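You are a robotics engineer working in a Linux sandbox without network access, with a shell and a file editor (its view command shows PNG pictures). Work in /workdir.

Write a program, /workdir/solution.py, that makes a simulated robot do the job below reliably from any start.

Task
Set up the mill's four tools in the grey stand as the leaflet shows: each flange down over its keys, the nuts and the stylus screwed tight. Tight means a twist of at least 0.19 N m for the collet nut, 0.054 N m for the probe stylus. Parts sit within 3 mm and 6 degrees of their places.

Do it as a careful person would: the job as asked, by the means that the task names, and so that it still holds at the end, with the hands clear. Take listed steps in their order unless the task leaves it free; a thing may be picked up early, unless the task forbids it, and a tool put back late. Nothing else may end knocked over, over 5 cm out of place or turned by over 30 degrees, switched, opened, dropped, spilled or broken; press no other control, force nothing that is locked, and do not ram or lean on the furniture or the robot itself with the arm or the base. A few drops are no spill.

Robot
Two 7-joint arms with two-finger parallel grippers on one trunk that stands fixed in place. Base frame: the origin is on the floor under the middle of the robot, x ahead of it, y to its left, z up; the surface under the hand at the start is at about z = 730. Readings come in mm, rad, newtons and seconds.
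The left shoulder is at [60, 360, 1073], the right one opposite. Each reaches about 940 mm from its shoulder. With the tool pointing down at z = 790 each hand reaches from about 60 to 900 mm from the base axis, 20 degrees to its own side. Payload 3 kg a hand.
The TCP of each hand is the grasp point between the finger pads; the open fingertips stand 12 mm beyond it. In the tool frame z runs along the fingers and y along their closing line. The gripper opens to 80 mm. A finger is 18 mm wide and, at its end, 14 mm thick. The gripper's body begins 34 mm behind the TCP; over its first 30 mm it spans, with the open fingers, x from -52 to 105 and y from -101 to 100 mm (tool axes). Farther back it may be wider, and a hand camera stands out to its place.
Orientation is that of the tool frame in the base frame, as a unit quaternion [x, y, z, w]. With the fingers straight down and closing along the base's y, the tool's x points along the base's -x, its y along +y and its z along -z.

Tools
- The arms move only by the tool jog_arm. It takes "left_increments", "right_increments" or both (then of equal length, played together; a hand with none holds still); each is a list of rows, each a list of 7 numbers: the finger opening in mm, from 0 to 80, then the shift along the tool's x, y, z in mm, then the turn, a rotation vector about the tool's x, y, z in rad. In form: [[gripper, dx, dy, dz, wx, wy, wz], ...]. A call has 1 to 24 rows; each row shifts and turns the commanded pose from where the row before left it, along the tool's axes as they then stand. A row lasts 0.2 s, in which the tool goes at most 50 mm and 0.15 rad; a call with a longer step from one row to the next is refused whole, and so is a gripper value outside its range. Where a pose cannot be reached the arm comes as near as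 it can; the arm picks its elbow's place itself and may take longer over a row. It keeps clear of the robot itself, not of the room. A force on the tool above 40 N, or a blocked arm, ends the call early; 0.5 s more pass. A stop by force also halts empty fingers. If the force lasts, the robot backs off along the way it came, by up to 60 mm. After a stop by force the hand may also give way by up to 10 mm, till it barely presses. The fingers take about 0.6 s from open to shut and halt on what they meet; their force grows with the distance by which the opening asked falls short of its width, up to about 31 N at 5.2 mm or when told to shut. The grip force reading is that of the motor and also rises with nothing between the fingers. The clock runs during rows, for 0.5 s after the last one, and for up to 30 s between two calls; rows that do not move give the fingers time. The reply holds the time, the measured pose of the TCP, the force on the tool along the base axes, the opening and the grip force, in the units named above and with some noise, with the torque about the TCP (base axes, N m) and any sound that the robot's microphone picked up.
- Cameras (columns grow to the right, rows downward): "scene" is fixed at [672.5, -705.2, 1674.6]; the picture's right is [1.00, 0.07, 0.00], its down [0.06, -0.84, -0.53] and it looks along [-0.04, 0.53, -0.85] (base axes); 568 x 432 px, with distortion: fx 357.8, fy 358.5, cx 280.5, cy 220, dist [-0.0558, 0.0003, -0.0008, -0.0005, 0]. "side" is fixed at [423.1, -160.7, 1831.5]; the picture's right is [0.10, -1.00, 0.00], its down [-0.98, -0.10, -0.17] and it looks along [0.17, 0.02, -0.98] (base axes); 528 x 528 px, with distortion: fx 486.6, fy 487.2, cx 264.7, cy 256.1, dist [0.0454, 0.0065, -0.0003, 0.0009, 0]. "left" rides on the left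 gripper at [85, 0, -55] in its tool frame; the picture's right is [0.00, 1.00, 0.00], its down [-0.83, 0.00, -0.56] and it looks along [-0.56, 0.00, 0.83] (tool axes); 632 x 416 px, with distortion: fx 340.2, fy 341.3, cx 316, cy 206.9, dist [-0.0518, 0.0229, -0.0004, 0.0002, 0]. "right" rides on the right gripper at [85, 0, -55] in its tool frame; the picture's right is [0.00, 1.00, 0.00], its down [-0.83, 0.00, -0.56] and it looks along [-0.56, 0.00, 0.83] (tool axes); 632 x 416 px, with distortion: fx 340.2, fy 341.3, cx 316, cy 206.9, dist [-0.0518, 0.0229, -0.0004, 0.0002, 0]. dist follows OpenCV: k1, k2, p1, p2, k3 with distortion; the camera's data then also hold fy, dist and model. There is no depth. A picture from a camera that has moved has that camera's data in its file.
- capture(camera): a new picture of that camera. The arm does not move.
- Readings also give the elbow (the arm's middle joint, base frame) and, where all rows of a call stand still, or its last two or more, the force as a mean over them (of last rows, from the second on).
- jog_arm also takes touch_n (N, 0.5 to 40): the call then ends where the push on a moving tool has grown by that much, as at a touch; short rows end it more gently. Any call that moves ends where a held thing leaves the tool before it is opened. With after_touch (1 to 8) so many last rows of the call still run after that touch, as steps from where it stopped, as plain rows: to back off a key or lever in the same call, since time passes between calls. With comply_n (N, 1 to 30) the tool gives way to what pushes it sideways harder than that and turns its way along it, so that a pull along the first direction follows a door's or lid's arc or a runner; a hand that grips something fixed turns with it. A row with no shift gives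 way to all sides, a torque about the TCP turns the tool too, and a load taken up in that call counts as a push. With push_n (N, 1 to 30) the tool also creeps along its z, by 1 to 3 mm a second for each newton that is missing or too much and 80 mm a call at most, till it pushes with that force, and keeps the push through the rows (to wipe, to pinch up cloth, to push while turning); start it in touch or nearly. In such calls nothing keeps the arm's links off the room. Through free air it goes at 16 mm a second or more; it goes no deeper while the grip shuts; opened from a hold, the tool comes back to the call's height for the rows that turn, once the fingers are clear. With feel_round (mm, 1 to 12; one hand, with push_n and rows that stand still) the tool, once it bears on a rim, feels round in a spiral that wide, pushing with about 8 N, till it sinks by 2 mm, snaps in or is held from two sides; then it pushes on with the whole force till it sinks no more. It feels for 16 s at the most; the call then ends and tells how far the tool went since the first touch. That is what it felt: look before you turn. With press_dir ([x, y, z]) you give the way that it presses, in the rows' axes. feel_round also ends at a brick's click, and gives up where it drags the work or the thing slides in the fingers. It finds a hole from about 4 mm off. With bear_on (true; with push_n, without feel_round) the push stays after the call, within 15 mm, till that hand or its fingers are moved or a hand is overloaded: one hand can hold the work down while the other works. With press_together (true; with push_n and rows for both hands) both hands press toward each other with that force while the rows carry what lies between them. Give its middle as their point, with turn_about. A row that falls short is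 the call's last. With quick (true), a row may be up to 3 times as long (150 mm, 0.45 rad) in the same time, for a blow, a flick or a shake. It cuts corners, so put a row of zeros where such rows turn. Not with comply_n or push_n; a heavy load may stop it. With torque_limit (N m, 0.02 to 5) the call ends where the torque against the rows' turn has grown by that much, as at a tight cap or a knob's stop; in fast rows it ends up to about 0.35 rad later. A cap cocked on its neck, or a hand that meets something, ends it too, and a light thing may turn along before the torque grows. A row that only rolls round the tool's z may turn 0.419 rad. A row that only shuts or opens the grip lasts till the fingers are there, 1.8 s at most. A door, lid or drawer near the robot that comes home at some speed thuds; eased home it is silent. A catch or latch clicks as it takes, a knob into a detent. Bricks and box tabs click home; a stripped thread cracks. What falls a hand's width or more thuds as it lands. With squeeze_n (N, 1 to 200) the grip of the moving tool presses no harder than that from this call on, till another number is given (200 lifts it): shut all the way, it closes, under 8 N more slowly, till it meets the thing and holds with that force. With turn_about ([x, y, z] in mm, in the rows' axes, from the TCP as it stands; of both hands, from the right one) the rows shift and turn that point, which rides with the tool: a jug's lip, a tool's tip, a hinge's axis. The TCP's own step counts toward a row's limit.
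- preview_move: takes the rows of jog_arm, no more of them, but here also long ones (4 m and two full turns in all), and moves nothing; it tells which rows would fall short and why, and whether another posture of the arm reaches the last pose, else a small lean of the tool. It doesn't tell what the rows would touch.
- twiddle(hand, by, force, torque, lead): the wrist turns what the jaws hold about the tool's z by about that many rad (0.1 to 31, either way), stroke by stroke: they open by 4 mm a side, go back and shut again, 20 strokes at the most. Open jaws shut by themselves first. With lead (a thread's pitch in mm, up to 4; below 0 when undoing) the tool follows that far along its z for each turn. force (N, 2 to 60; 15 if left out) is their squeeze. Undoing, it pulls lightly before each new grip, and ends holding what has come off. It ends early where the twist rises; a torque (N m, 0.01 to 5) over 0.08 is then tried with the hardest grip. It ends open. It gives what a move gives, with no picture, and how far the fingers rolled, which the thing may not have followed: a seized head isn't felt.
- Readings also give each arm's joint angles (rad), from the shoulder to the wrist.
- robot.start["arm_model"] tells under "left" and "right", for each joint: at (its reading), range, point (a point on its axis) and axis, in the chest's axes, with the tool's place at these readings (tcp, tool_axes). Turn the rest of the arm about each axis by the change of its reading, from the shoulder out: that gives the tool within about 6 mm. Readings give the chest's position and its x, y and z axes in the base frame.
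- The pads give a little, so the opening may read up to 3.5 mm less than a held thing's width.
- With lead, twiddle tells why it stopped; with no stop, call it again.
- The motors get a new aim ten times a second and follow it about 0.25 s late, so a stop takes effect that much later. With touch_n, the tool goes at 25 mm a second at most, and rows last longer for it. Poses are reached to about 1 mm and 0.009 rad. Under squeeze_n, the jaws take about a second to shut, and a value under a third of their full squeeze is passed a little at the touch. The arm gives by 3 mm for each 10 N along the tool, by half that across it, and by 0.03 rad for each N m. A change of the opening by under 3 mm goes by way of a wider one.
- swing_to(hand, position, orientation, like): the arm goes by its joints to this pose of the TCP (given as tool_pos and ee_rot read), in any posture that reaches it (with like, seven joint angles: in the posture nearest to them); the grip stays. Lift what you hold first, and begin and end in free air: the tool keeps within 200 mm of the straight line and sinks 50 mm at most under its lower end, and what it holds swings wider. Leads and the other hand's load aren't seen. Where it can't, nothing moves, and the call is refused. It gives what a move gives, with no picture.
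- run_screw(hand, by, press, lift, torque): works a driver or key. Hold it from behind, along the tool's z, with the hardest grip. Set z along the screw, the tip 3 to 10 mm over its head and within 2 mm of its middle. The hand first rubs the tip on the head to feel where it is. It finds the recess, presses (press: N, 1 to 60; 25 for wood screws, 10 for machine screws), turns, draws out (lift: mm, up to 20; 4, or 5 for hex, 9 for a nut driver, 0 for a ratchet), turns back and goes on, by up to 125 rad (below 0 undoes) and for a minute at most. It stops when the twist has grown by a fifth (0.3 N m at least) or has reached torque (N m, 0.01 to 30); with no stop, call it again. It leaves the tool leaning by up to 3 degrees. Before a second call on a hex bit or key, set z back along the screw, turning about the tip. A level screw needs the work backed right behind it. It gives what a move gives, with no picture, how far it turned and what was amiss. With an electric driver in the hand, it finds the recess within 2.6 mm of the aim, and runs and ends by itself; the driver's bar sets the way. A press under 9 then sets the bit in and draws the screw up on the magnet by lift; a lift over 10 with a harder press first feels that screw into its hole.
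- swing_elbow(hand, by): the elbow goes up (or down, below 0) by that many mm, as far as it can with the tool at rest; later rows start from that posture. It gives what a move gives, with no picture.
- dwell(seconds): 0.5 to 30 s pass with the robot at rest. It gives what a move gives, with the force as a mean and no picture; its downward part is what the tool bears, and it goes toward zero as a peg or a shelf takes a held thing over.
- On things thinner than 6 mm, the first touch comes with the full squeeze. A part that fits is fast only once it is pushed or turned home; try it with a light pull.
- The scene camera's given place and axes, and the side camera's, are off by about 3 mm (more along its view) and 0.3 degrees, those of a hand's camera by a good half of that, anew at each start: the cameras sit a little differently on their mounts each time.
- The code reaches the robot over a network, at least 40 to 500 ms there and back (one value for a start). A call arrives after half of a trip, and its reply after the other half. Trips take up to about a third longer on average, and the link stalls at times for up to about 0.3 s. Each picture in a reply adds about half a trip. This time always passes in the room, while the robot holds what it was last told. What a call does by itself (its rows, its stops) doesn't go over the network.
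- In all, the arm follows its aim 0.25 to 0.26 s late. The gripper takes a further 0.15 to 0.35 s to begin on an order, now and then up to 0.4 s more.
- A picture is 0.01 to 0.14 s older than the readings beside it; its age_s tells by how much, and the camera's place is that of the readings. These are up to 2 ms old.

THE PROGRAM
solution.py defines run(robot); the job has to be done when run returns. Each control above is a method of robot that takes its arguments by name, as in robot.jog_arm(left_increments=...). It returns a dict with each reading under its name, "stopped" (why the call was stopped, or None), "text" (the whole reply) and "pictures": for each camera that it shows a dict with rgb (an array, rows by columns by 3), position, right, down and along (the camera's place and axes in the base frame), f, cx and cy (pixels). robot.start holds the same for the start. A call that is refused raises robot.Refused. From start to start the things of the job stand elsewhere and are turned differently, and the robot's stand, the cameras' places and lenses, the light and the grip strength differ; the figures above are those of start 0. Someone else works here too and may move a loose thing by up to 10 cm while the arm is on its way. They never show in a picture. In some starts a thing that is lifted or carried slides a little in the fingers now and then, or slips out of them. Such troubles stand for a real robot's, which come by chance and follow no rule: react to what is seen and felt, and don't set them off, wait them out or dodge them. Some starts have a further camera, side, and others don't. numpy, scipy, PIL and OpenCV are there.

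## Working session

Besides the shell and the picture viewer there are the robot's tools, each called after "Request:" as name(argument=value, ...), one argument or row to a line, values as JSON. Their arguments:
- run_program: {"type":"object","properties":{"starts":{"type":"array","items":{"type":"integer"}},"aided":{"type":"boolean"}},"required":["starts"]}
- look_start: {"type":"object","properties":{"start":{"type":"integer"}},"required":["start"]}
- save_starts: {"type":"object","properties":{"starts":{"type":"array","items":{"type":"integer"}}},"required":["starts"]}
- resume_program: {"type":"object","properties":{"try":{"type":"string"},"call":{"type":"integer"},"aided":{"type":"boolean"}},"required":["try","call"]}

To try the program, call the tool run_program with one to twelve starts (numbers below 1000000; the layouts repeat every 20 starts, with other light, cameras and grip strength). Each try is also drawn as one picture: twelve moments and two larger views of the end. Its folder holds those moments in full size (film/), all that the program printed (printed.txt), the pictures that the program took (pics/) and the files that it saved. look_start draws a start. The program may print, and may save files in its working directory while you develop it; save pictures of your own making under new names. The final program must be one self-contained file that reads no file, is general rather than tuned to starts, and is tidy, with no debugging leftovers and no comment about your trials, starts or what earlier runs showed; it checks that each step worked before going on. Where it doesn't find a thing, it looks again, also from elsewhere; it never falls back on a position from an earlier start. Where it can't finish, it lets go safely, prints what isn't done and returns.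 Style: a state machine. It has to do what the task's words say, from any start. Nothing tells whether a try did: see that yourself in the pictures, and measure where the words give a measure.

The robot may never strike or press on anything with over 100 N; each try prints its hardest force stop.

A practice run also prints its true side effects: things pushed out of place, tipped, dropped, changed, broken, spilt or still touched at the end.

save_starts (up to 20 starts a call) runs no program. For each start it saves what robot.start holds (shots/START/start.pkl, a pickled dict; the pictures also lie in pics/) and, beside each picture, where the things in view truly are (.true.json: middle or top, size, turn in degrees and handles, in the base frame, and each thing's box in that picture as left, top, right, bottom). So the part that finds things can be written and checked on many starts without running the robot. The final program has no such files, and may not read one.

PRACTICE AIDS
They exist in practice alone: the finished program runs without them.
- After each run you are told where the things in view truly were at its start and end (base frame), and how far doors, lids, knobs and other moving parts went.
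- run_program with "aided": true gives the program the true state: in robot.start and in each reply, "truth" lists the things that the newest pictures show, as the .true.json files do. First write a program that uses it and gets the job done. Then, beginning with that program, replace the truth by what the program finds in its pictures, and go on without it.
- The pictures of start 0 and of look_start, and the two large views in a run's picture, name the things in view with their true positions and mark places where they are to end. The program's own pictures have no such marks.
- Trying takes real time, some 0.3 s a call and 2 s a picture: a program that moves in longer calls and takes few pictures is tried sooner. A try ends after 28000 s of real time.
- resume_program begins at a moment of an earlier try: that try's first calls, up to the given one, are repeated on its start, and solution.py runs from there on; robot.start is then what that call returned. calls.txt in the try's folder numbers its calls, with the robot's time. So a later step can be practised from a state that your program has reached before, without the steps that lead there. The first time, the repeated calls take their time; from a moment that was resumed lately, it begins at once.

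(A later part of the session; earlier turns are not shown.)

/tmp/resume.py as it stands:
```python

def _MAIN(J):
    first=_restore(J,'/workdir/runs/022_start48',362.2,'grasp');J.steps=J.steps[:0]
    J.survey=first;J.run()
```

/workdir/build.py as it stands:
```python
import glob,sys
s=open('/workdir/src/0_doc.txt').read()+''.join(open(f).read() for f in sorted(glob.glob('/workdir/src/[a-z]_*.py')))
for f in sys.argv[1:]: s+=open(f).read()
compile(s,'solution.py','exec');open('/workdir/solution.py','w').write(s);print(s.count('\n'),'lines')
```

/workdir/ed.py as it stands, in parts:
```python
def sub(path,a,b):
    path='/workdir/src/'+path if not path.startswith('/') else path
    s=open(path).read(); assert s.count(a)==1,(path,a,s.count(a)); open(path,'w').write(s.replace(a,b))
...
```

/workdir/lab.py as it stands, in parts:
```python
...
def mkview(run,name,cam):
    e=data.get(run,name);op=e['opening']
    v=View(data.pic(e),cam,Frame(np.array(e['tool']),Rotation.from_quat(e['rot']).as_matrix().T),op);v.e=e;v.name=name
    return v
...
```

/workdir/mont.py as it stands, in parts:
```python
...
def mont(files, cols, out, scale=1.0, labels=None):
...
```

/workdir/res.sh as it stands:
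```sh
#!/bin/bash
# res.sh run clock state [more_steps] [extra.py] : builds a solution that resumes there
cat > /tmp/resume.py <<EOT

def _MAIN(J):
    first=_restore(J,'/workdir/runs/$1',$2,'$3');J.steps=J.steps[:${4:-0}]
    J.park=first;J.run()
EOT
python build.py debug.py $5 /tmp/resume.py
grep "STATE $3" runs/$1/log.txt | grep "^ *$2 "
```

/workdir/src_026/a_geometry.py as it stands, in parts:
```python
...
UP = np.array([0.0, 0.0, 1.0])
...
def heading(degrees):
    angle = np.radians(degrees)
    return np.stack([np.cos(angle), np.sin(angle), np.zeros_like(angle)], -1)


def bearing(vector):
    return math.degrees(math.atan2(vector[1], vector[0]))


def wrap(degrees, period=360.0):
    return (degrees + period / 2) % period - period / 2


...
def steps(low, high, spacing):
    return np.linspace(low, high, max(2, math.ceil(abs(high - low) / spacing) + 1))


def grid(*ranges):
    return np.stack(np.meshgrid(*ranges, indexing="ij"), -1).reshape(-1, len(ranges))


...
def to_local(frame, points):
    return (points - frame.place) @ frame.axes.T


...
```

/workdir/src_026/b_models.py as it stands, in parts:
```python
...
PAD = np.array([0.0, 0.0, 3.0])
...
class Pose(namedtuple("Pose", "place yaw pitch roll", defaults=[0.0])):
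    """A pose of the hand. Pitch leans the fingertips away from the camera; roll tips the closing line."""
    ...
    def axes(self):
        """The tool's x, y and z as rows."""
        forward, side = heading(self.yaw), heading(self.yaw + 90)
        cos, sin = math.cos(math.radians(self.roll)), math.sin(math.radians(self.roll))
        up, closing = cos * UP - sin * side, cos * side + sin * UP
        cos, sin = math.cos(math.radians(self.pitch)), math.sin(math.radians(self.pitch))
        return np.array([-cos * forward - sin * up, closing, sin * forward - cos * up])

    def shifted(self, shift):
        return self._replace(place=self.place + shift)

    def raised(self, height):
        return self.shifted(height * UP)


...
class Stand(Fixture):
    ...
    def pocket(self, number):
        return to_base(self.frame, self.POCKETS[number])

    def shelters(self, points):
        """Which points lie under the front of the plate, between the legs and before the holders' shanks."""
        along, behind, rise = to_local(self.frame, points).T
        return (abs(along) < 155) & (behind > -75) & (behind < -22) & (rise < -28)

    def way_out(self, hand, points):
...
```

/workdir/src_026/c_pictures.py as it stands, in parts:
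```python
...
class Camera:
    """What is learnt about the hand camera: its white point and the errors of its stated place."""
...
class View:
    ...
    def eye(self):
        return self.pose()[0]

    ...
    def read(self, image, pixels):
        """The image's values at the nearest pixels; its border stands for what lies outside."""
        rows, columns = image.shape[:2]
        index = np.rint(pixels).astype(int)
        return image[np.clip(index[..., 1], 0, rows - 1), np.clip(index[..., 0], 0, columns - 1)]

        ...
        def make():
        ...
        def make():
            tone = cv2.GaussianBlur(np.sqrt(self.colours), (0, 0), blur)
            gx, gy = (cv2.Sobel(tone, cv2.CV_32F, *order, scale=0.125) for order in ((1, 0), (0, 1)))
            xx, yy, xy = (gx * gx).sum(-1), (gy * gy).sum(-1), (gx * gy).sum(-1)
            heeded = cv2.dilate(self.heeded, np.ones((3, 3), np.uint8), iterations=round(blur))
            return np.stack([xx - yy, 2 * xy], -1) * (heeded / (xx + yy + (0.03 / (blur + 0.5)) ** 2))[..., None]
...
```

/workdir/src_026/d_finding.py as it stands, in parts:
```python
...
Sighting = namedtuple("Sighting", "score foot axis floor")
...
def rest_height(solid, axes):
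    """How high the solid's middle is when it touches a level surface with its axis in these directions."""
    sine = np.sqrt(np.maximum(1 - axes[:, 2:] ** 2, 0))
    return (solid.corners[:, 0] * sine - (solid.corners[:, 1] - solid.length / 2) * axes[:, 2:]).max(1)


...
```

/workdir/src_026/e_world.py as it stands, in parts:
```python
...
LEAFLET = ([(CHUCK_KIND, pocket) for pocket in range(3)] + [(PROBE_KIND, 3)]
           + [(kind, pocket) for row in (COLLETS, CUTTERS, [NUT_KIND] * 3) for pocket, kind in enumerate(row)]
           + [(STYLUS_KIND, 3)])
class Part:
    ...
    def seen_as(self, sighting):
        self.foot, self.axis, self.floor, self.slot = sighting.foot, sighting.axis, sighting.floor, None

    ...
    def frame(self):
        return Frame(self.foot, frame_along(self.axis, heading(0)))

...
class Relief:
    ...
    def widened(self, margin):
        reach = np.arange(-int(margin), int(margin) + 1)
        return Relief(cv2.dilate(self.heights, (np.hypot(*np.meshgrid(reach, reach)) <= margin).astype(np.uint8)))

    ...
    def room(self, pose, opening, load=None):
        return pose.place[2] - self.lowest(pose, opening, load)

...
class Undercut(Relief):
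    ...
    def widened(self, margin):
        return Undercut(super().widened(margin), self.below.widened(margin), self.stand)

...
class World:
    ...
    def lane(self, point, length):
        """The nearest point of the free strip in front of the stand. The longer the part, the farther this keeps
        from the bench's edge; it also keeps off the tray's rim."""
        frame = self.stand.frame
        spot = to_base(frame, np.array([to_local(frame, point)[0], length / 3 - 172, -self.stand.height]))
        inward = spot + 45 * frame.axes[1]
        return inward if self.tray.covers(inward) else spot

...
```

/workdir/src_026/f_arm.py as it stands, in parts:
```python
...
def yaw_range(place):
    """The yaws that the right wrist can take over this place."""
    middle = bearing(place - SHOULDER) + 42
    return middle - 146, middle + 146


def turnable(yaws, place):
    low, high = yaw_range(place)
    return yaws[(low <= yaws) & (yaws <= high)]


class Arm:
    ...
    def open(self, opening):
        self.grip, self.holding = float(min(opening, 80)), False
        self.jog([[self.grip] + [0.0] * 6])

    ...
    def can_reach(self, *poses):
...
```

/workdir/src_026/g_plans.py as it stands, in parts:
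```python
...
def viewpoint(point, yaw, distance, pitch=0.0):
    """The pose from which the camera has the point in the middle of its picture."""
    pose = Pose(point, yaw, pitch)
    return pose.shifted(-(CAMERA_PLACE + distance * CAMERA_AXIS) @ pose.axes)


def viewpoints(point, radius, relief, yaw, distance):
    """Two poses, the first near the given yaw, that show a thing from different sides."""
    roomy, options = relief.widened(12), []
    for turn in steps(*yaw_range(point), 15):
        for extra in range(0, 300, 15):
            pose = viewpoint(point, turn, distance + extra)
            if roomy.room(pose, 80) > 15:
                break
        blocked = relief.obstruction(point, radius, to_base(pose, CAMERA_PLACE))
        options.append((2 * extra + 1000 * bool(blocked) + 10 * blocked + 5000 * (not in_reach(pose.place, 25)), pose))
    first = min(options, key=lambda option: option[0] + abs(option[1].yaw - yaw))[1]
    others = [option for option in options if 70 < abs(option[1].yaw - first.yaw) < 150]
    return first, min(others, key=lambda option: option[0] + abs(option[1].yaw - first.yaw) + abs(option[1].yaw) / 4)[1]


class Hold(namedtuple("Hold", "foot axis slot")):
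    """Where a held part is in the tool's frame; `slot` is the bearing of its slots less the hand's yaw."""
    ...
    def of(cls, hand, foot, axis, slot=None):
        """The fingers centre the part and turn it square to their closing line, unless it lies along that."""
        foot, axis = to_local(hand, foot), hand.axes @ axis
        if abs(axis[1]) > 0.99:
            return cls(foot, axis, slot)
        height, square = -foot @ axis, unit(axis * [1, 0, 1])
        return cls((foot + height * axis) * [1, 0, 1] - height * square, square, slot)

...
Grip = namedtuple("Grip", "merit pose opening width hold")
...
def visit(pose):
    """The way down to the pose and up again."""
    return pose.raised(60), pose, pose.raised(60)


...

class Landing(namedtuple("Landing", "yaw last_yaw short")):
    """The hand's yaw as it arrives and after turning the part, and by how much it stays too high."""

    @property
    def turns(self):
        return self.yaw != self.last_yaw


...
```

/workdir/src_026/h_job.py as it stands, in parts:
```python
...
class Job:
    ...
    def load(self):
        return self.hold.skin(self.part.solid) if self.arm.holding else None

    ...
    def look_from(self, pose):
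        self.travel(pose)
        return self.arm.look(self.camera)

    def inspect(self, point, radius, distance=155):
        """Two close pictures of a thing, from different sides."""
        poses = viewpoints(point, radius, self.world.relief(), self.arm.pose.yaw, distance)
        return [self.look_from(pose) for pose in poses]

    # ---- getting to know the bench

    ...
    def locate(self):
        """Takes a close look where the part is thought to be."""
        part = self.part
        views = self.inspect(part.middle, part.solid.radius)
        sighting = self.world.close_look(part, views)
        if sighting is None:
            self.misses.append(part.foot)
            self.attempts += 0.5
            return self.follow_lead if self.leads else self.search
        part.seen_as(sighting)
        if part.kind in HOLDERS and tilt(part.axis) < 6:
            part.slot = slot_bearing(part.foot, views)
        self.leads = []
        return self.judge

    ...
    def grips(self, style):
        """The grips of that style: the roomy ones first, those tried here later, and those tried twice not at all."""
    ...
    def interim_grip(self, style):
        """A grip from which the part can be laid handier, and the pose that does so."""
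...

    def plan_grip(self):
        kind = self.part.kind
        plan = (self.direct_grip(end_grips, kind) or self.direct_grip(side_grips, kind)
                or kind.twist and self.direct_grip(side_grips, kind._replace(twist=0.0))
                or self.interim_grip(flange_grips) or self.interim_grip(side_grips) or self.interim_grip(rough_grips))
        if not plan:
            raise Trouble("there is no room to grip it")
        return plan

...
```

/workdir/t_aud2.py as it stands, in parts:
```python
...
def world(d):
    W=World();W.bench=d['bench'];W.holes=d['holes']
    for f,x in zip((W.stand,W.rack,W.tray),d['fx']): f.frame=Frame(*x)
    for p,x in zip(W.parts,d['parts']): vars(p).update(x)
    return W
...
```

```bash
cd /workdir && sed -n 659,730p runs/026_start84/log.txt | cut -c1-260; cat mont.py; cat lab.py; python - <<'E'
import re
L=open('runs/026_start84/log.txt').read().split('\n')
print([l for l in L[706:712] if 'picture' in l])
E
ls runs/026_start84/pics | head -5; ls runs/026_start84/pics | wc -l
```

```text
 840.7 #464 STATE carry ('nut', 1) att 1
    846.3 #465 24  [ 530.  -189.3  770.3] yaw 0 p -0 F [0.5, 0.5, -0.6] Tz -0.02 op 40.8 j7 0.166 
    847.3 #466 2  [ 530.  -148.8  769.8] yaw 0 p -0 F [0.0, 0.1, -0.7] Tz 0.03 op 40.8 j7 0.255 
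    850.6 #467 20  [ 611.7 -148.4  946.2] yaw 81 p -0 F [1.1, -0.5, -0.6] Tz -0.01 op 0.1 j7 -1.059 ['heard: thud', 'stopped in row 14 (right hand): the held thing left the tool; the commanded pose is now the measured one']
    851.4 #468 1  [ 611.4 -148.7  945.8] yaw 81 p -0 F [0.2, 0.4, 1.3] Tz -0.01 op 0.1 j7 -1.059 
  TROUBLE Dropped('it slipped out of the fingers')
 851.4 #468 STATE recover ('nut', 1) att 1
    852.6 #469 1  [ 611.4 -148.7  945.8] yaw 81 p -0 F [0.5, 0.3, -0.1] Tz 0.02 op 9.9 j7 -1.059 
    853.5 #470 1  [ 611.4 -148.7  955.5] yaw 81 p -0 F [-0.8, 0.2, -1.1] Tz 0.02 op 9.9 j7 -1.058 
    855.9 #471 5  [ 611.6 -149.4 1059. ] yaw 81 p -0 F [-0.3, 0.5, 0.3] Tz 0.0 op 80.0 j7 -1.052 
    858.3 #472 0 {'hand': 'right', 'position': [500, -300, 1100], 'orientation': [0, 1, 0, 0], 'like': [0.1, -0.3, 0.1, 2.45, 0.03, 1.0, 0.2]} [ 500.1 -299.8 1099.8] yaw -0 p 0 F [0.0, -0.3, -0.5] Tz -0.03 op 80.0 j7 0.141 
 858.3 #472 STATE search ('nut', 1) att 2
    860.0 #473 5  [ 599.2 -479.2 1099.2] yaw -0 p -20 F [-0.2, -0.4, 0.9] Tz 0.01 op 80.0 j7 -0.215 
    860.0 #474 picture 82
    863.0 #475 7  [ 599.6 -180.1 1100.3] yaw 0 p -20 F [0.0, 0.1, 0.5] Tz 0.02 op 80.0 j7 0.278 
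    863.0 #476 picture 83
    865.4 #477 7  [ 589.2   89.  1100.7] yaw -0 p -20 F [-0.1, 0.0, 0.3] Tz -0.01 op 80.0 j7 0.703 
    865.4 #478 picture 84
    870.0 #479 15  [ 591.6 -530.4  922.4] yaw 60 p -10 F [1.1, 0.7, 0.0] Tz 0.03 op 80.0 j7 -1.187 
    870.0 #480 picture 85
    873.6 #481 10  [ 581.9 -504.9  922.8] yaw -15 p -10 F [0.4, -1.1, 0.1] Tz 0.01 op 80.0 j7 -0.063 
    873.6 #482 picture 86
  cpu search 15.2
  LEADS None [(0.31, array([ 670.5, -148.2,  890.1]), 0), (0.21, array([ 415.9, -596. ,  753.1]), 107), (0.14, array([ 640.1, -213.4,  750.1]), 103), (0.11, array([ 630.8, -214.6,  731. ]), 69), (0.11, array([ 650.6, -260.6,  838.4]), 114)]
  cpu search 15.2
 873.6 #482 STATE follow_lead ('nut', 1) att 5
 873.6 #482 STATE locate ('nut', 1) att 5
    891.0 #483 10  [ 668.7 -147.6  964.2] yaw -12 p -0 F [-0.3, -0.1, 0.0] Tz -0.02 op 80.0 j7 0.545 
    891.0 #484 picture 87
    893.9 #485 10  [ 669.2 -149.5  963.3] yaw 61 p 0 F [-0.3, -1.0, 0.1] Tz -0.03 op 80.0 j7 -0.682 
    893.9 #486 picture 88
  SEEN follow_lead 0.00 centre [ 670.5 -148.2  890.1] foot z 877.9 tilt 0.0 bearing 0 slot None 
 893.9 #486 STATE follow_lead ('nut', 1) att 5.5
 893.9 #486 STATE locate ('nut', 1) att 5.5
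    898.7 #487 13  [ 413.7 -596.1  825.2] yaw 67 p 0 F [-0.9, 0.1, -0.2] Tz 0.0 op 80.0 j7 -1.827 
    898.7 #488 picture 89
    901.6 #489 10  [ 413.4 -594.5  825.2] yaw -6 p -0 F [-0.2, -0.4, -0.8] Tz 0.02 op 80.0 j7 -0.607 
    901.6 #490 picture 90
  SEEN follow_lead 0.00 centre [ 415.9 -596.   753.1] foot z 756.6 tilt 106.9 bearing 90 slot None 
 901.6 #490 STATE follow_lead ('nut', 1) att 6.0
 901.6 #490 STATE locate ('nut', 1) att 6.0
    905.7 #491 10  [ 595.1 -210.9  886.1] yaw -2 p -0 F [0.1, 0.8, 0.2] Tz 0.01 op 80.0 j7 0.276 
    905.7 #492 picture 91
    908.5 #493 10  [ 614.1 -286.5  934.5] yaw 71 p 0 F [-0.3, -0.5, -0.3] Tz 0.0 op 80.0 j7 -1.11 
    908.5 #494 picture 92
  SEEN follow_lead 0.00 centre [ 640.1 -213.4  750.1] foot z 753.0 tilt 103.5 bearing -12 slot None 
 908.5 #494 STATE follow_lead ('nut', 1) att 6.5
 908.5 #494 STATE locate ('nut', 1) att 6.5
    913.1 #495 12  [ 596.1 -203.3  852.6] yaw -17 p -0 F [-0.7, 0.1, -0.4] Tz 0.04 op 80.0 j7 0.524 
    913.1 #496 picture 93
    916.2 #497 11  [ 587.  -278.6  915.3] yaw 56 p 0 F [0.7, -0.1, -0.1] Tz 0.01 op 80.0 j7 -0.827 
    916.2 #498 picture 94
  SEEN judge 0.35 centre [ 644.1 -218.3  742. ] foot z 729.7 tilt 0.0 bearing 0 slot None 
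 916.2 #498 STATE judge ('nut', 1) att 6.5
 916.2 #498 STATE grasp ('nut', 1) att 7.5
  TROUBLE Trouble('there is no room to grip it')
 916.2 #498 STATE recover ('nut', 1) att 7.5
    947.1 #499 1  [ 587.  -278.5  915.2] yaw 56 p 0 F [0.0, -0.1, -0.9] Tz -0.04 op 80.0 j7 -0.824 
    948.0 #500 1  [ 586.9 -278.4  925.1] yaw 56 p 0 F [0.9, -0.3, 0.1] Tz 0.0 op 80.0 j7 -0.826 
    949.8 #501 6  [ 587.7 -278.8 1057.8] yaw 56 p 0 F [0.1, 0.5, -1.2] Tz 0.04 op 80.0 j7 -0.833 
    951.8 #502 0 {'hand': 'right', 'position': [500, -300, 1100], 'orientation': [0, 1, 0, 0], 'like': [0.1, -0.3, 0.1, 2.45, 0.03, 1.0, 0.2]} [ 500.1 -300.2 1100.1] yaw -0 p -0 F [-0.4, 0.0, 0.3] Tz 0.02 op 80.0 j7 0.127 
 951.8 #502 STATE locate ('nut', 1) att 8.5
    953.9 #503 6  [ 600.2 -215.4  878.7] yaw -3 p 0 F [-0.3, -0.2, 0.6] Tz 0.01 op 80.0 j7 0.344 
    953.9 #504 picture 95
    956.7 #505 10  [ 615.9 -298.6  940.2] yaw 71 p 0 F [-0.1, -0.1, 0.1] Tz -0.05 op 80.0 j7 -1.086 
    956.7 #506 picture 96
  SEEN search 0.00 centre [ 644.1 -218.3  742. ] foot z 729.7 tilt 0.0 bearing 0 slot None 
 956.7 #506 STATE search ('nut', 1) att 9.0
    960.6 #507 10  [ 600.8 -479.7 1100.2] yaw 0 p -19 F [-0.1, -0.1, -0.1] Tz 0.04 op 80.0 j7 -0.19 
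    960.6 #508 picture 97
    963.6 #509 7  [ 600.  -180.  1100.2] yaw 0 p -19 F [0.4, -0.4, -0.3] Tz -0.01 op 80.0 j7 0.3 
    963.6 #510 picture 98
import sys, cv2, numpy as np
def mont(files, cols, out, scale=1.0, labels=None):
    ims=[cv2.imread(f) if isinstance(f,str) else f for f in files]
    ims=[cv2.resize(i,None,fx=scale,fy=scale,interpolation=cv2.INTER_CUBIC if scale>1 else cv2.INTER_AREA) for i in ims]
    h=max(i.shape[0] for i in ims); w=max(i.shape[1] for i in ims)
    rows=(len(ims)+cols-1)//cols
    M=np.zeros((rows*h,cols*w,3),np.uint8)
    for k,i in enumerate(ims):
        r,c=divmod(k,cols); M[r*h:r*h+i.shape[0],c*w:c*w+i.shape[1]]=i
        if labels: cv2.putText(M,str(labels[k]),(c*w+4,r*h+16),cv2.FONT_HERSHEY_SIMPLEX,0.5,(0,255,255),1)
    cv2.imwrite(out,M)
import pickle
def P(run,name): return pickle.load(open(f'runs/{run}/{name}.pkl','rb'))
def I(run,name,rot=True):
    im=P(run,name)['rgb'][:,:,::-1]
    return np.ascontiguousarray(im[::-1,::-1] if rot else im)
import glob,json,cv2,numpy as np,data
from mont import mont
np.set_printoptions(suppress=True,linewidth=220,precision=2)
for f in sorted(glob.glob('/workdir/src/[a-z]_*.py')): exec(compile(open(f).read(),f,'exec'))
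def mkview(run,name,cam):
    e=data.get(run,name);op=e['opening']
    v=View(data.pic(e),cam,Frame(np.array(e['tool']),Rotation.from_quat(e['rot']).as_matrix().T),op);v.e=e;v.name=name
    return v
def draw(v,pts,s=3,crop=None,col=(0,0,255),im=None):
    if im is None:
        im=np.ascontiguousarray(v.rgb[:,:,::-1]).copy();im[v.clear==0]//=2
        im=cv2.resize(im,None,fx=s,fy=s,interpolation=cv2.INTER_CUBIC)
    uv=v.project(pts)
    for u,w in (uv+0.5)*s-0.5: cv2.circle(im,(int(u*16),int(w*16)),12,col,-1,cv2.LINE_AA,4)
    if crop:
        c=((uv.min(0)+uv.max(0))/2*s).astype(int);im=cv2.copyMakeBorder(im,crop,crop,crop,crop,0)
        c=np.clip(c,0,[632*s,416*s])+crop;im=im[c[1]-crop:c[1]+crop,c[0]-crop:c[0]+crop]
    return np.ascontiguousarray(im[::-1,::-1])
['    913.1 #496 picture 93', '    916.2 #498 picture 94']
000_left.json
000_left.png
000_right.json
000_right.png
000_scene.json
338
```

```bash
cd /workdir && cat data.py; python - <<'E'
from lab import *
cam=Camera()
ims=[]
for n in ('83','91','92','93','94','95'):
    v=mkview('026_start84',n,cam)
    ims.append(np.ascontiguousarray(v.rgb[::-1,::-1,::-1]))
mont(ims,2,'v/a.png',1.0,['83','91','92','93','94','95'])
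E
```

```text
import json,glob,cv2,numpy as np
from mont import mont
def load(run):
    L=json.load(open(f'runs/{run}/log.json'))
    F=sorted(glob.glob(f'runs/{run}/pics/*_right.png'),key=lambda f:int(f.split('/')[-1].split('_')[0]))
    F=[f for f in F if not f.split('/')[-1].startswith('000')]
    assert len(F)==len(L),(len(F),len(L))
    out=[]
    for e,f in zip(L,F): e['file']=f;out.append(e)
    return out
def pic(e):
    c=json.load(open(e['file'][:-4]+'.json'));c['rgb']=cv2.imread(e['file'])[:,:,::-1].copy()
    for k in('position','right','down','along','dist'): c[k]=np.array(c[k],float)
    return c
_c={}
def get(run,name):
    if run not in _c: _c[run]=load(run)
    return [e for e in _c[run] if e['name']==name][0]
def im(run,name): return np.ascontiguousarray(cv2.imread(get(run,name)['file'])[::-1,::-1])
```

View /workdir/v/a.png

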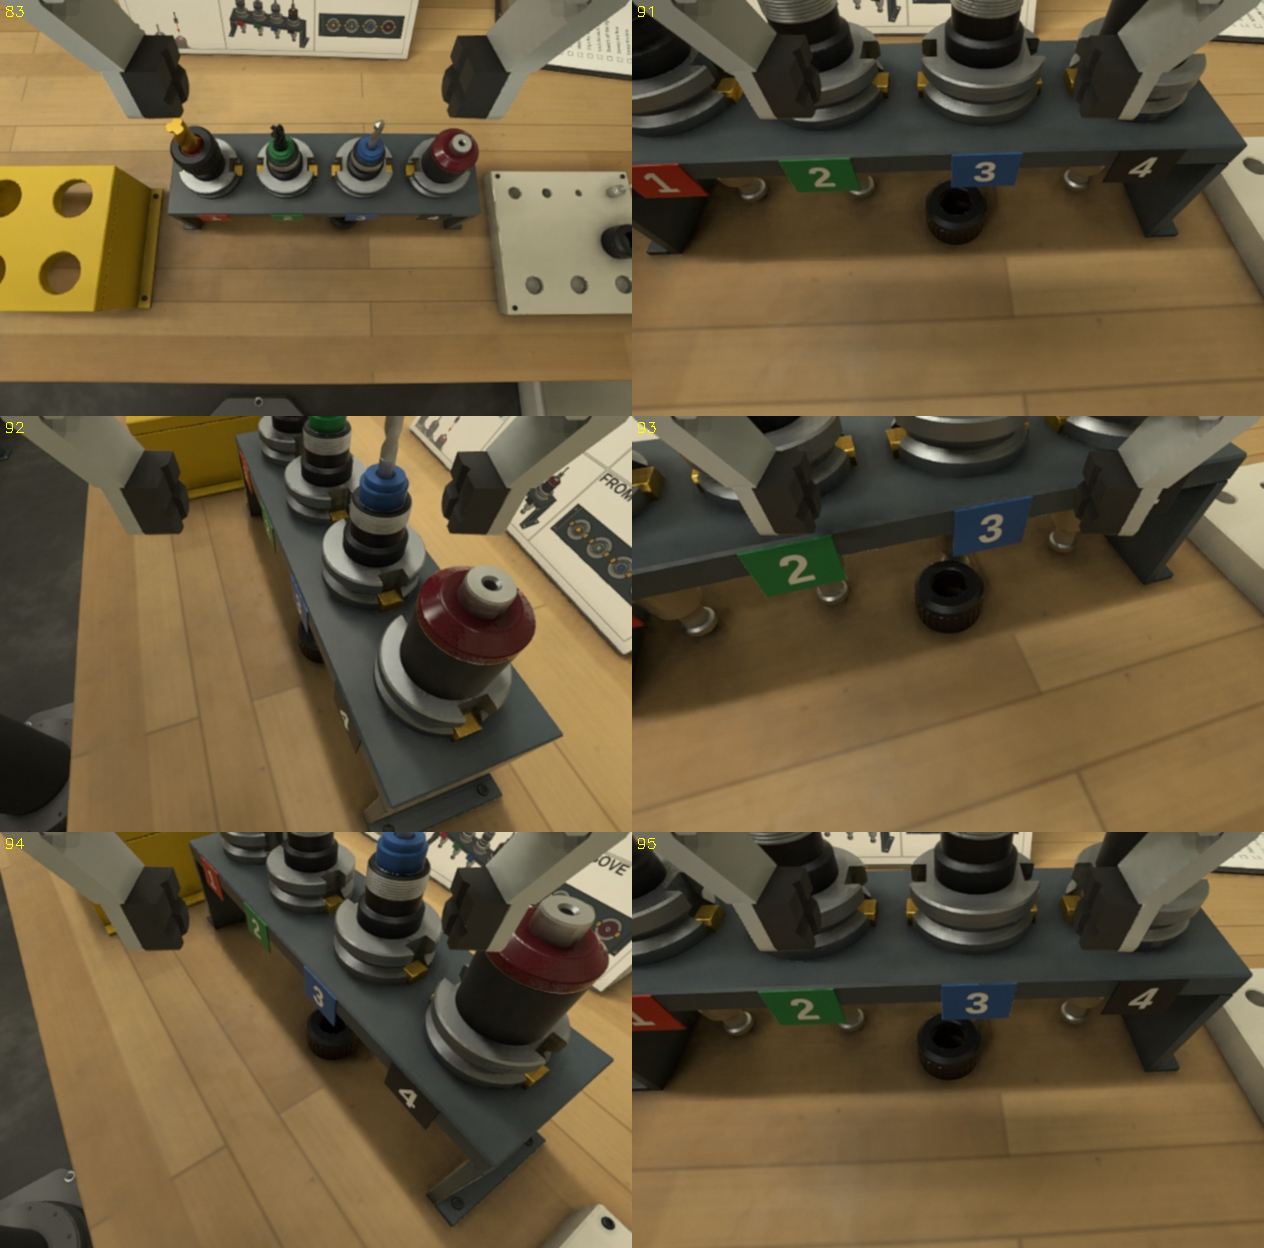

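```bash
cd /workdir && cat > t_w.py <<'E'
import pickle,sys,numpy as np,cv2
from scipy.spatial.transform import Rotation as R
np.set_printoptions(suppress=True,precision=2,linewidth=200)
def fk(start,q,side='right'):
    m=start['arm_model'][side];J=m['joints'] if 'joints' in m else m
    T=np.eye(4);pts=[];axs=[]
    for j,a in zip(J,q):
        p=np.array(j['point']);ax=np.array(j['axis'])
        pts.append(T[:3,:3]@p+T[:3,3]);axs.append(T[:3,:3]@ax)
        Rm=R.from_rotvec(ax*(a-j['at'])).as_matrix();D=np.eye(4);D[:3,:3]=Rm;D[:3,3]=p-Rm@p;T=T@D
    return np.array(pts)+[0,0,1073],np.array(axs),T[:3,:3]@np.array(m['tcp'])+T[:3,3]+[0,0,1073]
if __name__=='__main__':
    st,C=pickle.load(open('runs/026_start84/calls.pkl','rb'))
    print(st['arm_model']['right'])
    best=None
    for n,k,c in C:
        if isinstance(c,dict) and 'right_ee_rot' in c:
            A=R.from_quat(c['right_ee_rot']).as_matrix().T
            if A[2,2]>-0.7 and c['right_tool_pos'][2]<760: best=c
    p,a,t=fk(st,best['right_joint angles']);print(best['right_tool_pos'],best['right_joint angles'],t);print(p);print(a)
E
python t_w.py
```

```text
{'at': [0.08901, -0.21991, 0.07679, 2.47976, 0.02182, 0.88122, 0.14992], 'range': [[-2.86234, 2.86234], [-1.72788, 1.72788], [-2.86234, 2.86234], [0.10472, 3.03687], [-2.86234, 2.86234], [-0.57596, 3.12414], [-3.64774, 2.07694]], 'point': [[60.0, -360.0, 0.0], [60.0, -360.0, 0.0], [-8.6, -366.1, 308.4], [70.8, -352.7, 326.3], [415.3, -298.7, 145.6], [415.3, -298.7, 145.6], [502.3, -285.5, 38.6]], 'axis': [[0.0, 0.0, 1.0], [-0.0889, 0.996, 0.0], [-0.2172, -0.0194, 0.9759], [-0.1633, 0.9864, -0.0167], [0.7628, 0.1155, -0.6362], [-0.1497, 0.9887, 0.0], [-0.0001, 0.0, -1.0]], 'slides': [False, False, False, False, False, False, False], 'tcp': [502.3, -285.5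, -61.4], 'tool_axes': [[-1.0, -0.0004, 0.0001], [-0.0004, 1.0, 0.0], [-0.0001, 0.0, -1.0]]}Traceback (most recent call last):
  File "/workdir/t_w.py", line 20, in <module>
    p,a,t=fk(st,best['right_joint angles']);print(best['right_tool_pos'],best['right_joint angles'],t);print(p);print(a)
          ~~^^^^^^^^^^^^^^^^^^^^^^^^^^^^^^^
  File "/workdir/t_w.py", line 8, in fk
    p=np.array(j['point']);ax=np.array(j['axis'])
               ~^^^^^^^^^
TypeError: string indices must be integers, not 'str'
```

```bash
cd /workdir && python - <<'E'
s=open('t_w.py').read()
s=s.replace("J=m['joints'] if 'joints' in m else m","J=[dict(point=p,axis=a,at=t) for p,a,t in zip(m['point'],m['axis'],m['at'])]").replace("    print(st['arm_model']['right'])\n","")
open('t_w.py','w').write(s)
E
python t_w.py; cat > t_w2.py <<'E'
from t_w import *
import glob,math
rows=[]
for d in sorted(glob.glob('runs/0[12]*')):
    try: st,C=pickle.load(open(d+'/calls.pkl','rb'))
    except Exception: continue
    if 'arm_model' not in st: continue
    best=None
    for n,k,c in C:
        if isinstance(c,dict) and 'right_ee_rot' in c and 'right_joint angles' in c:
            p,a,t=fk(st,c['right_joint angles'])
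            if best is None or p[4][2]<best[0][2]: best=(p[4],c)
    A=R.from_quat(best[1]['right_ee_rot']).as_matrix().T
    rows.append((best[0][2],d,best[0],best[1]['right_tool_pos'],round(math.degrees(math.atan2(-A[0,2],-A[2,2]))),A[2],best[1]['right_elbow'],best[1]['stopped']))
for r in sorted(rows,key=lambda r:r[0])[:12]: print(*r[1:])
E
python t_w2.py
```

```text
[497.9, -230.4, 752.7] [0.415, 0.464, -0.052, 2.515, -2.709, 0.714, -0.066] [ 497.95 -229.86  752.94]
[[  60.   -360.   1073.  ]
 [  60.   -360.   1073.  ]
 [ 189.45 -302.94 1355.56]
 [ 258.59 -277.21 1318.66]
 [ 395.71 -233.3   953.26]
 [ 395.71 -233.3   953.26]
 [ 421.35 -228.41  817.2 ]]
[[ 0.    0.    1.  ]
 [-0.4   0.92  0.  ]
 [ 0.41  0.18  0.89]
 [-0.36  0.93 -0.02]
 [ 0.16  0.04 -0.99]
 [-0.06 -1.   -0.05]
 [ 0.77 -0.01 -0.64]]
runs/022_start47 [ 342.24 -251.12  882.27] [519.4, -229.9, 745.2] 30 [ 0.5  -0.01 -0.87] [283.6, -231.1, 1269.0] None
runs/020_start18 [ 320.75 -528.84  883.25] [439.1, -393.8, 747.2] 30 [ 0.33  0.37 -0.87] [93.3, -671.0, 1165.3] None
runs/025_start66 [ 347.81 -268.98  889.3 ] [520.7, -230.2, 750.5] 31 [ 0.51 -0.01 -0.86] [271.0, -200.6, 1264.5] None
runs/025_start63 [439.73 -68.77 892.39] [663.2, -65.6, 913.3] 75 [ 0.95 -0.18 -0.26] [97.0, -37.4, 1082.2] stopped in row 13 (right hand): the force on the tool changed by as much as was asked; the commanded pose now lies on the row's line, as far along as the tool got
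runs/020_start19 [481.97 -88.88 894.67] [660.6, -224.5, 914.5] 76 [ 0.89 -0.39 -0.24] [117.4, -41.0, 1028.2] None
runs/024_start51 [488.18 -82.14 903.41] [660.4, -227.0, 911.6] 76 [ 0.88 -0.4  -0.25] [119.9, -41.3, 1039.7] stopped in row 13 (right hand): the force on the tool changed by as much as was asked; the commanded pose now lies on the row's line, as far along as the tool got
runs/016_start5 [ 451.11 -429.66  905.17] [558.5, -311.2, 746.9] 24 [ 0.34  0.21 -0.92] [321.7, -359.8, 1267.5] None
runs/022_start42 [ 437.26 -149.12  905.32] [661.9, -146.9, 909.9] 76 [ 0.93 -0.28 -0.25] [109.2, -38.1, 1084.0] stopped in row 13 (right hand): the force on the tool changed by as much as was asked; the commanded pose now lies on the row's line, as far along as the tool got
runs/025_start72 [ 478.57 -445.24  911.96] [664.0, -318.0, 913.4] 71 [ 0.65  0.68 -0.33] [195.8, -654.4, 1089.7] None
runs/016_start2 [ 472.23 -476.25  914.38] [615.3, -579.3, 774.8] -35 [ 0.29 -0.49 -0.82] [332.5, -289.7, 1232.6] None
runs/026_start81 [ 463.67 -505.55  914.8 ] [619.4, -577.8, 769.3] -35 [ 0.35 -0.45 -0.82] [340.5, -312.1, 1233.3] None
runs/022_start46 [ 470.37 -479.51  917.38] [612.8, -578.2, 773.7] -35 [ 0.28 -0.5  -0.82] [333.6, -292.4, 1235.3] None
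```

```bash
cd /workdir && cat ed.py && python - <<'E'
from ed import *
sub('b_models.py','''        """Which points lie under the front of the plate, between the legs and before the holders' shanks."""
        along, behind, rise = to_local(self.frame, points).T
        return (abs(along) < 155) & (behind > -75) & (behind < -22) & (rise < -28)
''','''        """Which points lie under the front half of the plate, between the legs and clear of the holders' shanks."""
        along, behind, rise = to_local(self.frame, points).T
        shank = np.hypot(wrap(along - 41, 82), behind) < 26 + 0.15 * rise
        return (abs(along) < 155) & (behind > -75) & (behind < 0) & (rise < -28) & ~shank
''')
sub('g_plans.py','''def viewpoints(point, radius, relief, yaw, distance):
    """Two poses, the first near the given yaw, that show a thing from different sides."""
    roomy, options = relief.widened(12), []
    for turn in steps(*yaw_range(point), 15):
        for extra in range(0, 300, 15):
            pose = viewpoint(point, turn, distance + extra)
''','''def viewpoints(part, world, yaw):
    """Two close poses, the first near the given yaw, that show the part from different sides."""
    point, radius, relief = part.middle, part.solid.radius, world.relief()
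    turns, pitch, roomy, options = steps(*yaw_range(point), 15), 0.0, relief.widened(12), []
    if world.stand.shelters(point):
        turns, pitch = bearing(world.stand.frame.axes[1]) + np.array([-38, 38]), 25.0
    for turn in turns:
        for extra in range(0, 300, 15):
            pose = viewpoint(point, turn, 155 + extra, pitch)
''')
sub('h_job.py','''    def inspect(self, point, radius, distance=155):
        """Two close pictures of a thing, from different sides."""
        poses = viewpoints(point, radius, self.world.relief(), self.arm.pose.yaw, distance)
        return [self.look_from(pose) for pose in poses]

''','')
sub('h_job.py','''        views = self.inspect(part.middle, part.solid.radius)
''','''        views = [self.look_from(pose) for pose in viewpoints(part, self.world, self.arm.pose.yaw)]
''')
sub('g_plans.py','''class Landing(''','''def bite(pose, skin):
    """How far within the pads' edges the fingers meet the widest part of this skin, and how wide that is."""
    x, y, z = (to_local(pose, skin) - PAD).T
    within, width = 9 - np.maximum(abs(x), abs(z)), np.ptp(y)
    return min(within[y < y.min() + 0.025 * width].max(), within[y > y.max() - 0.025 * width].max()), width


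def tip_grips(stand, part, relief, margin):
    """Grips with the fingertips of a low hand: good only for drawing a part out from under the stand."""
    yaws = turnable(bearing(stand.frame.axes[1]) + grid((-180, 180), steps(-30, 30, 10)).sum(1), part.foot)
    skin = part.skin(1)
    for yaw, pitch, back in grid(yaws, (-50, -55, -59, -62, -65), steps(4, 16, 3)):
        pose = Pose(part.middle + back * heading(yaw), yaw, pitch)
        opening = min(80, bite(pose, skin)[1] + 2 * margin + 5)
        pose = pose.raised(max(0.0, 0.7 - relief.room(pose, opening)))
        depth, _ = bite(pose, skin)
        if depth > 1.5:
            yield Grip(depth, pose, opening, None, Hold.of(pose, part.foot, part.axis))


class Landing(''')
sub('h_job.py','''    def plan_grip(self):
''','''    def drawing_grip(self):
        """A grip by which the part can be drawn out from under the stand, and the pose that it is drawn to."""
        stand, middle = self.world.stand, self.part.middle
        for grip in self.grips(functools.partial(tip_grips, stand)) if stand.shelters(middle) else ():
            spot = grip.pose.shifted((self.world.lane(middle, 130) - middle) * [1, 1, 0])
            if self.arm.can_reach(*visit(grip.pose), spot):
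                return grip, None, spot
        return None

    def plan_grip(self):
''')
sub('h_job.py','''or self.interim_grip(side_grips) or self.interim_grip(rough_grips))
''','''or self.interim_grip(side_grips) or self.drawing_grip()
                or self.interim_grip(rough_grips))
''')
E
cat > t_cov.py <<'E'
from t_p import *
def cov(idx,tl,b,y):
    out=[]
    for x in range(600,665,8):
        M,J=make();W=J.world
        for k,(p,(kind,pk)) in enumerate(zip(W.parts,LEAFLET)):
            if k<idx: p.pocket=pk;p.seen_as(Sighting(1,W.stand.pocket(pk)+kind.seat*UP,UP,kind.hidden-1));p.placed=True
        p=J.part=W.parts[idx];p.pocket=LEAFLET[idx][1]
        ax=heading(b)*math.sin(math.radians(tl))+UP*math.cos(math.radians(tl))
        c=np.r_[x,y,730.]+rest_height(p.solid,ax[None])[0]*UP
        p.seen_as(Sighting(1,c-ax*p.solid.length/2,ax,-1))
        r=J.drawing_grip()
        out.append('%d:'%x+('y%.0f p%.0f b%.1f op%.0f'%(r[0].pose.yaw,r[0].pose.pitch,r[0].merit,r[0].opening) if r else '-'))
    return ' '.join(out)
if __name__=='__main__':
    C=[(11,0,0),(11,180,0),(11,90,0),(11,90,90),(11,90,45),(5,0,0),(5,82,0),(5,82,90),(5,82,45),(7,90,90),(8,90,90),(13,90,90),(13,0,0)]
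    for c in C[int(sys.argv[1])::2]:
        for y in(-220,-190):
            t=time.time();print(LEAFLET[c[0]][0].name,c[1:],y,cov(*c,y),'%.0fs'%(time.time()-t),flush=True)
E
(timeout 560 python t_cov.py 0 > /tmp/c0 2>&1 & timeout 560 python t_cov.py 1 > /tmp/c1 2>&1; wait; cat /tmp/c0 /tmp/c1)
```

```text
def sub(path,a,b):
    path='/workdir/src/'+path if not path.startswith('/') else path
    s=open(path).read(); assert s.count(a)==1,(path,a,s.count(a)); open(path,'w').write(s.replace(a,b))
def cut(path,start,end,new):
    path='/workdir/src/'+path
    s=open(path).read(); assert s.count(start)==1,(path,start,s.count(start)); i=s.index(start); j=s.index(end,i+len(start)) if end else len(s)
    open(path,'w').write(s[:i]+new+s[j:])
nut (0, 0) -220 600:y180 p-55 b8.9 op61 608:y180 p-55 b8.9 op61 616:y180 p-50 b8.9 op61 624:y190 p-59 b8.8 op61 632:y170 p-59 b8.3 op61 640:y180 p-62 b5.9 op61 648:y180 p-65 b3.2 op61 656:y180 p-65 b1.6 op55 664:- 7s
nut (0, 0) -190 600:y180 p-55 b8.9 op61 608:y180 p-55 b8.9 op61 616:y180 p-55 b8.9 op61 624:y180 p-55 b8.9 op61 632:y180 p-59 b8.8 op61 640:y180 p-59 b8.2 op61 648:y180 p-62 b5.5 op61 656:- 664:- 9s
nut (90, 0) -220 600:y180 p-59 b8.6 op61 608:y180 p-59 b8.6 op61 616:y180 p-59 b8.6 op61 624:y180 p-50 b8.7 op61 632:y180 p-59 b8.6 op61 640:y180 p-59 b8.6 op61 648:y180 p-62 b8.6 op61 656:y180 p-65 b7.4 op61 664:- 8s
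nut (90, 0) -190 600:y180 p-59 b8.6 op61 608:y180 p-59 b8.6 op61 616:y180 p-59 b8.6 op61 624:y180 p-50 b8.7 op61 632:y180 p-50 b8.8 op61 640:y180 p-55 b8.6 op61 648:y180 p-62 b8.5 op61 656:- 664:- 9s
nut (90, 45) -220 600:y190 p-62 b6.7 op65 608:y190 p-65 b6.5 op65 616:y190 p-65 b6.5 op65 624:y190 p-65 b6.5 op65 632:y190 p-62 b4.2 op65 640:y180 p-65 b2.9 op64 648:y180 p-65 b2.1 op58 656:- 664:- 9s
nut (90, 45) -190 600:y190 p-62 b6.7 op65 608:y190 p-65 b6.5 op65 616:y190 p-65 b6.5 op65 624:y190 p-65 b6.5 op65 632:y190 p-59 b4.2 op65 640:y180 p-59 b3.9 op64 648:- 656:- 664:- 9s
green collet (82, 0) -220 600:y180 p-50 b6.4 op44 608:y180 p-50 b6.4 op44 616:y180 p-55 b4.4 op44 624:y180 p-59 b2.3 op44 632:y180 p-59 b2.3 op38 640:- 648:- 656:- 664:- 11s
green collet (82, 0) -190 600:y180 p-50 b6.4 op44 608:y180 p-50 b6.4 op44 616:y180 p-50 b6.4 op44 624:y180 p-55 b4.4 op44 632:y180 p-59 b2.3 op44 640:y180 p-59 b2.3 op38 648:- 656:- 664:- 10s
green collet (82, 45) -220 600:y160 p-55 b6.9 op59 608:y170 p-50 b6.9 op58 616:y170 p-55 b5.9 op58 624:y170 p-55 b4.2 op58 632:y170 p-59 b1.6 op58 640:- 648:- 656:- 664:- 10s
green collet (82, 45) -190 600:y160 p-55 b6.9 op59 608:y170 p-50 b6.9 op58 616:y170 p-50 b6.9 op58 624:y170 p-55 b5.9 op58 632:y170 p-55 b1.7 op58 640:y170 p-55 b1.5 op47 648:- 656:- 664:- 11s
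chamfer mill (90, 90) -220 600:y180 p-50 b4.4 op80 608:y180 p-50 b4.4 op80 616:y180 p-55 b1.9 op80 624:y180 p-55 b1.6 op80 632:- 640:- 648:- 656:- 664:- 12s
chamfer mill (90, 90) -190 600:y180 p-50 b4.4 op80 608:y180 p-50 b4.4 op80 616:y180 p-50 b4.4 op80 624:y180 p-55 b1.9 op80 632:y180 p-55 b1.7 op80 640:- 648:- 656:- 664:- 14s
stylus (0, 0) -220 600:y180 p-50 b8.3 op33 608:y180 p-50 b8.3 op33 616:y180 p-55 b8.0 op33 624:y170 p-59 b7.8 op33 632:y180 p-62 b6.2 op33 640:y180 p-65 b3.8 op33 648:- 656:- 664:- 8s
stylus (0, 0) -190 600:y180 p-50 b8.3 op33 608:y180 p-50 b8.3 op33 616:y180 p-50 b8.3 op33 624:y180 p-55 b8.0 op33 632:y180 p-55 b8.0 op33 640:y180 p-59 b6.2 op33 648:y180 p-62 b4.9 op33 656:y180 p-65 b3.8 op22 664:- 7s
nut (180, 0) -220 600:y180 p-50 b9.0 op61 608:y180 p-50 b9.0 op61 616:y180 p-59 b8.7 op61 624:y180 p-55 b8.9 op61 632:y180 p-59 b8.8 op61 640:y180 p-62 b8.2 op61 648:y180 p-65 b5.6 op61 656:y180 p-65 b3.7 op55 664:- 7s
nut (180, 0) -190 600:y180 p-50 b9.0 op61 608:y180 p-50 b9.0 op61 616:y180 p-50 b9.0 op61 624:y180 p-59 b8.7 op61 632:y180 p-55 b8.9 op61 640:y180 p-59 b8.7 op61 648:y180 p-62 b7.8 op61 656:- 664:- 8s
nut (90, 90) -220 600:y180 p-65 b8.2 op43 608:y180 p-65 b8.2 op43 616:y180 p-65 b8.2 op43 624:y180 p-65 b8.2 op43 632:y180 p-55 b8.5 op43 640:y180 p-59 b8.7 op43 648:y180 p-65 b8.2 op43 656:y180 p-65 b8.2 op43 664:- 7s
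nut (90, 90) -190 600:y180 p-65 b8.2 op43 608:y180 p-65 b8.2 op43 616:y180 p-65 b8.2 op43 624:y180 p-65 b8.2 op43 632:y180 p-65 b8.2 op43 640:y180 p-50 b8.4 op43 648:y180 p-65 b8.2 op43 656:y180 p-65 b8.2 op37 664:- 8s
green collet (0, 0) -220 600:y180 p-65 b8.9 op44 608:y180 p-65 b8.9 op44 616:y180 p-65 b8.9 op44 624:y180 p-65 b8.9 op44 632:y180 p-65 b8.9 op44 640:y180 p-65 b8.9 op44 648:y180 p-65 b8.1 op44 656:- 664:- 8s
green collet (0, 0) -190 600:y180 p-65 b8.9 op44 608:y180 p-65 b8.9 op44 616:y180 p-65 b8.9 op44 624:y180 p-65 b8.9 op44 632:y180 p-65 b8.9 op44 640:y180 p-65 b8.9 op44 648:y180 p-62 b5.9 op44 656:- 664:- 9s
green collet (82, 90) -220 600:y200 p-55 b7.5 op58 608:y190 p-55 b6.7 op57 616:y190 p-55 b6.7 op57 624:y190 p-55 b5.7 op57 632:y190 p-59 b3.6 op57 640:y190 p-59 b3.6 op46 648:- 656:- 664:- 10s
green collet (82, 90) -190 600:y200 p-55 b7.5 op58 608:y190 p-50 b7.0 op57 616:y190 p-50 b7.0 op57 624:y190 p-55 b6.7 op57 632:y190 p-55 b5.7 op57 640:y180 p-55 b1.6 op56 648:y180 p-55 b1.6 op45 656:- 664:- 9s
end mill (90, 90) -220 600:y180 p-50 b8.6 op80 608:y180 p-50 b8.6 op80 616:y180 p-50 b8.5 op80 624:y180 p-55 b7.8 op80 632:y180 p-55 b5.5 op80 640:y180 p-59 b4.0 op80 648:- 656:- 664:- 13s
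end mill (90, 90) -190 600:y180 p-50 b8.6 op80 608:y180 p-50 b8.6 op80 616:y180 p-50 b8.6 op80 624:y180 p-50 b8.5 op80 632:y180 p-55 b7.8 op80 640:y180 p-55 b5.5 op80 648:y180 p-59 b2.9 op80 656:- 664:- 16s
stylus (90, 90) -220 600:y180 p-50 b5.1 op68 608:y180 p-50 b5.1 op68 616:y180 p-55 b2.8 op68 624:y170 p-55 b1.5 op61 632:- 640:- 648:- 656:- 664:- 11s
stylus (90, 90) -190 600:y180 p-50 b5.1 op68 608:y180 p-50 b5.1 op68 616:y180 p-50 b5.1 op68 624:y180 p-55 b2.8 op68 632:y180 p-55 b2.6 op62 640:- 648:- 656:- 664:- 12s
```

```bash
cd /workdir && ./res.sh 026_start84 908.5 locate 0; sed -n 490,497p runs/026_start84/calls.txt | cut -c1-150
```

```text
2146 lines
 908.5 #494 STATE locate ('nut', 1) att 6.5
490 901.7 s capture
491 905.7 s jog_arm
492 905.8 s capture
493 908.5 s jog_arm
494 908.6 s capture
495 913.1 s jog_arm
496 913.2 s capture
497 916.2 s jog_arm
```

Request:
resume_program(
  try="026_start84",
  call=494,
  aided=true,
)

```text
start 84: the program ran to its end; ended at 1120 s after 105 calls; force stops 0; side effects: none; picture: runs/027_start84/film.png
truly, at the start (base frame, mm): collet chuck middle [559.0, 173.0, 808.0], turned -65.0 degrees; large collet middle [547.0, -512.0, 763.0], turned -90.0 degrees; end mill middle [667.0, -446.0, 771.0], turned -90.0 degrees; collet chuck middle [559.0, 91.0, 808.0], turned -125.0 degrees; medium collet middle [547.0, -570.0, 763.0], turned -90.0 degrees; chamfer mill middle [667.0, -490.0, 769.0], turned -90.0 degrees; collet chuck middle [641.0, 91.0, 808.0], turned -30.0 degrees; small collet middle [547.0, -454.0, 763.0], turned -90.0 degrees; twist drill middle [667.0, -534.0, 774.0], turned -90.0 degrees; touch probe middle [641.0, 173.0, 818.0], turned -75.0 degrees; collet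 nut middle [607.0, -448.0, 766.0], turned -90.0 degrees; collet nut middle [607.0, -512.0, 766.0], turned -90.0 degrees; collet nut middle [600.0, -570.0, 766.0], turned -91.0 degrees; probe stylus middle [667.0, -578.0, 771.0], turned -90.0 degrees; toe strap middle [581.0, 433.0, 737.0], turned 3.0 degrees; toe strap middle [581.0, 505.0, 737.0], turned -2.0 degrees
truly, at the end (base frame, mm): collet chuck middle [670.0, -231.0, 808.0], turned -91.0 degrees; large collet middle [670.0, -67.0, 878.0], turned -127.0 degrees; end mill middle [670.0, -67.0, 897.0], turned -119.0 degrees; collet chuck middle [670.0, -149.0, 808.0], turned -90.0 degrees; medium collet middle [670.0, -149.0, 878.0], turned -109.0 degrees; chamfer mill middle [670.0, -149.0, 895.0], turned -51.0 degrees; collet chuck middle [670.0, -67.0, 808.0], turned -91.0 degrees; small collet middle [670.0, -231.0, 878.0], turned -114.0 degrees; twist drill middle [670.0, -231.0, 900.0], turned -114.0 degrees; touch probe middle [670.0, -313.0, 818.0], turned -89.0 degrees; collet nut middle [670.0, -67.0, 885.0], turned -41.0 degrees; collet nut middle [670.0, -149.0, 885.0], turned 58.0 degrees; collet nut middle [600.0, -570.0, 766.0], turned -91.0 degrees; probe stylus middle [667.0, -578.0, 771.0], turned -90.0 degrees; leaflet middle [990.0, -114.0, 863.0], turned -92.0 degrees; toe strap middle [581.0, 505.0, 737.0], turned -2.0 degrees
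clock 1120.3 calls 105 pictures 6
```

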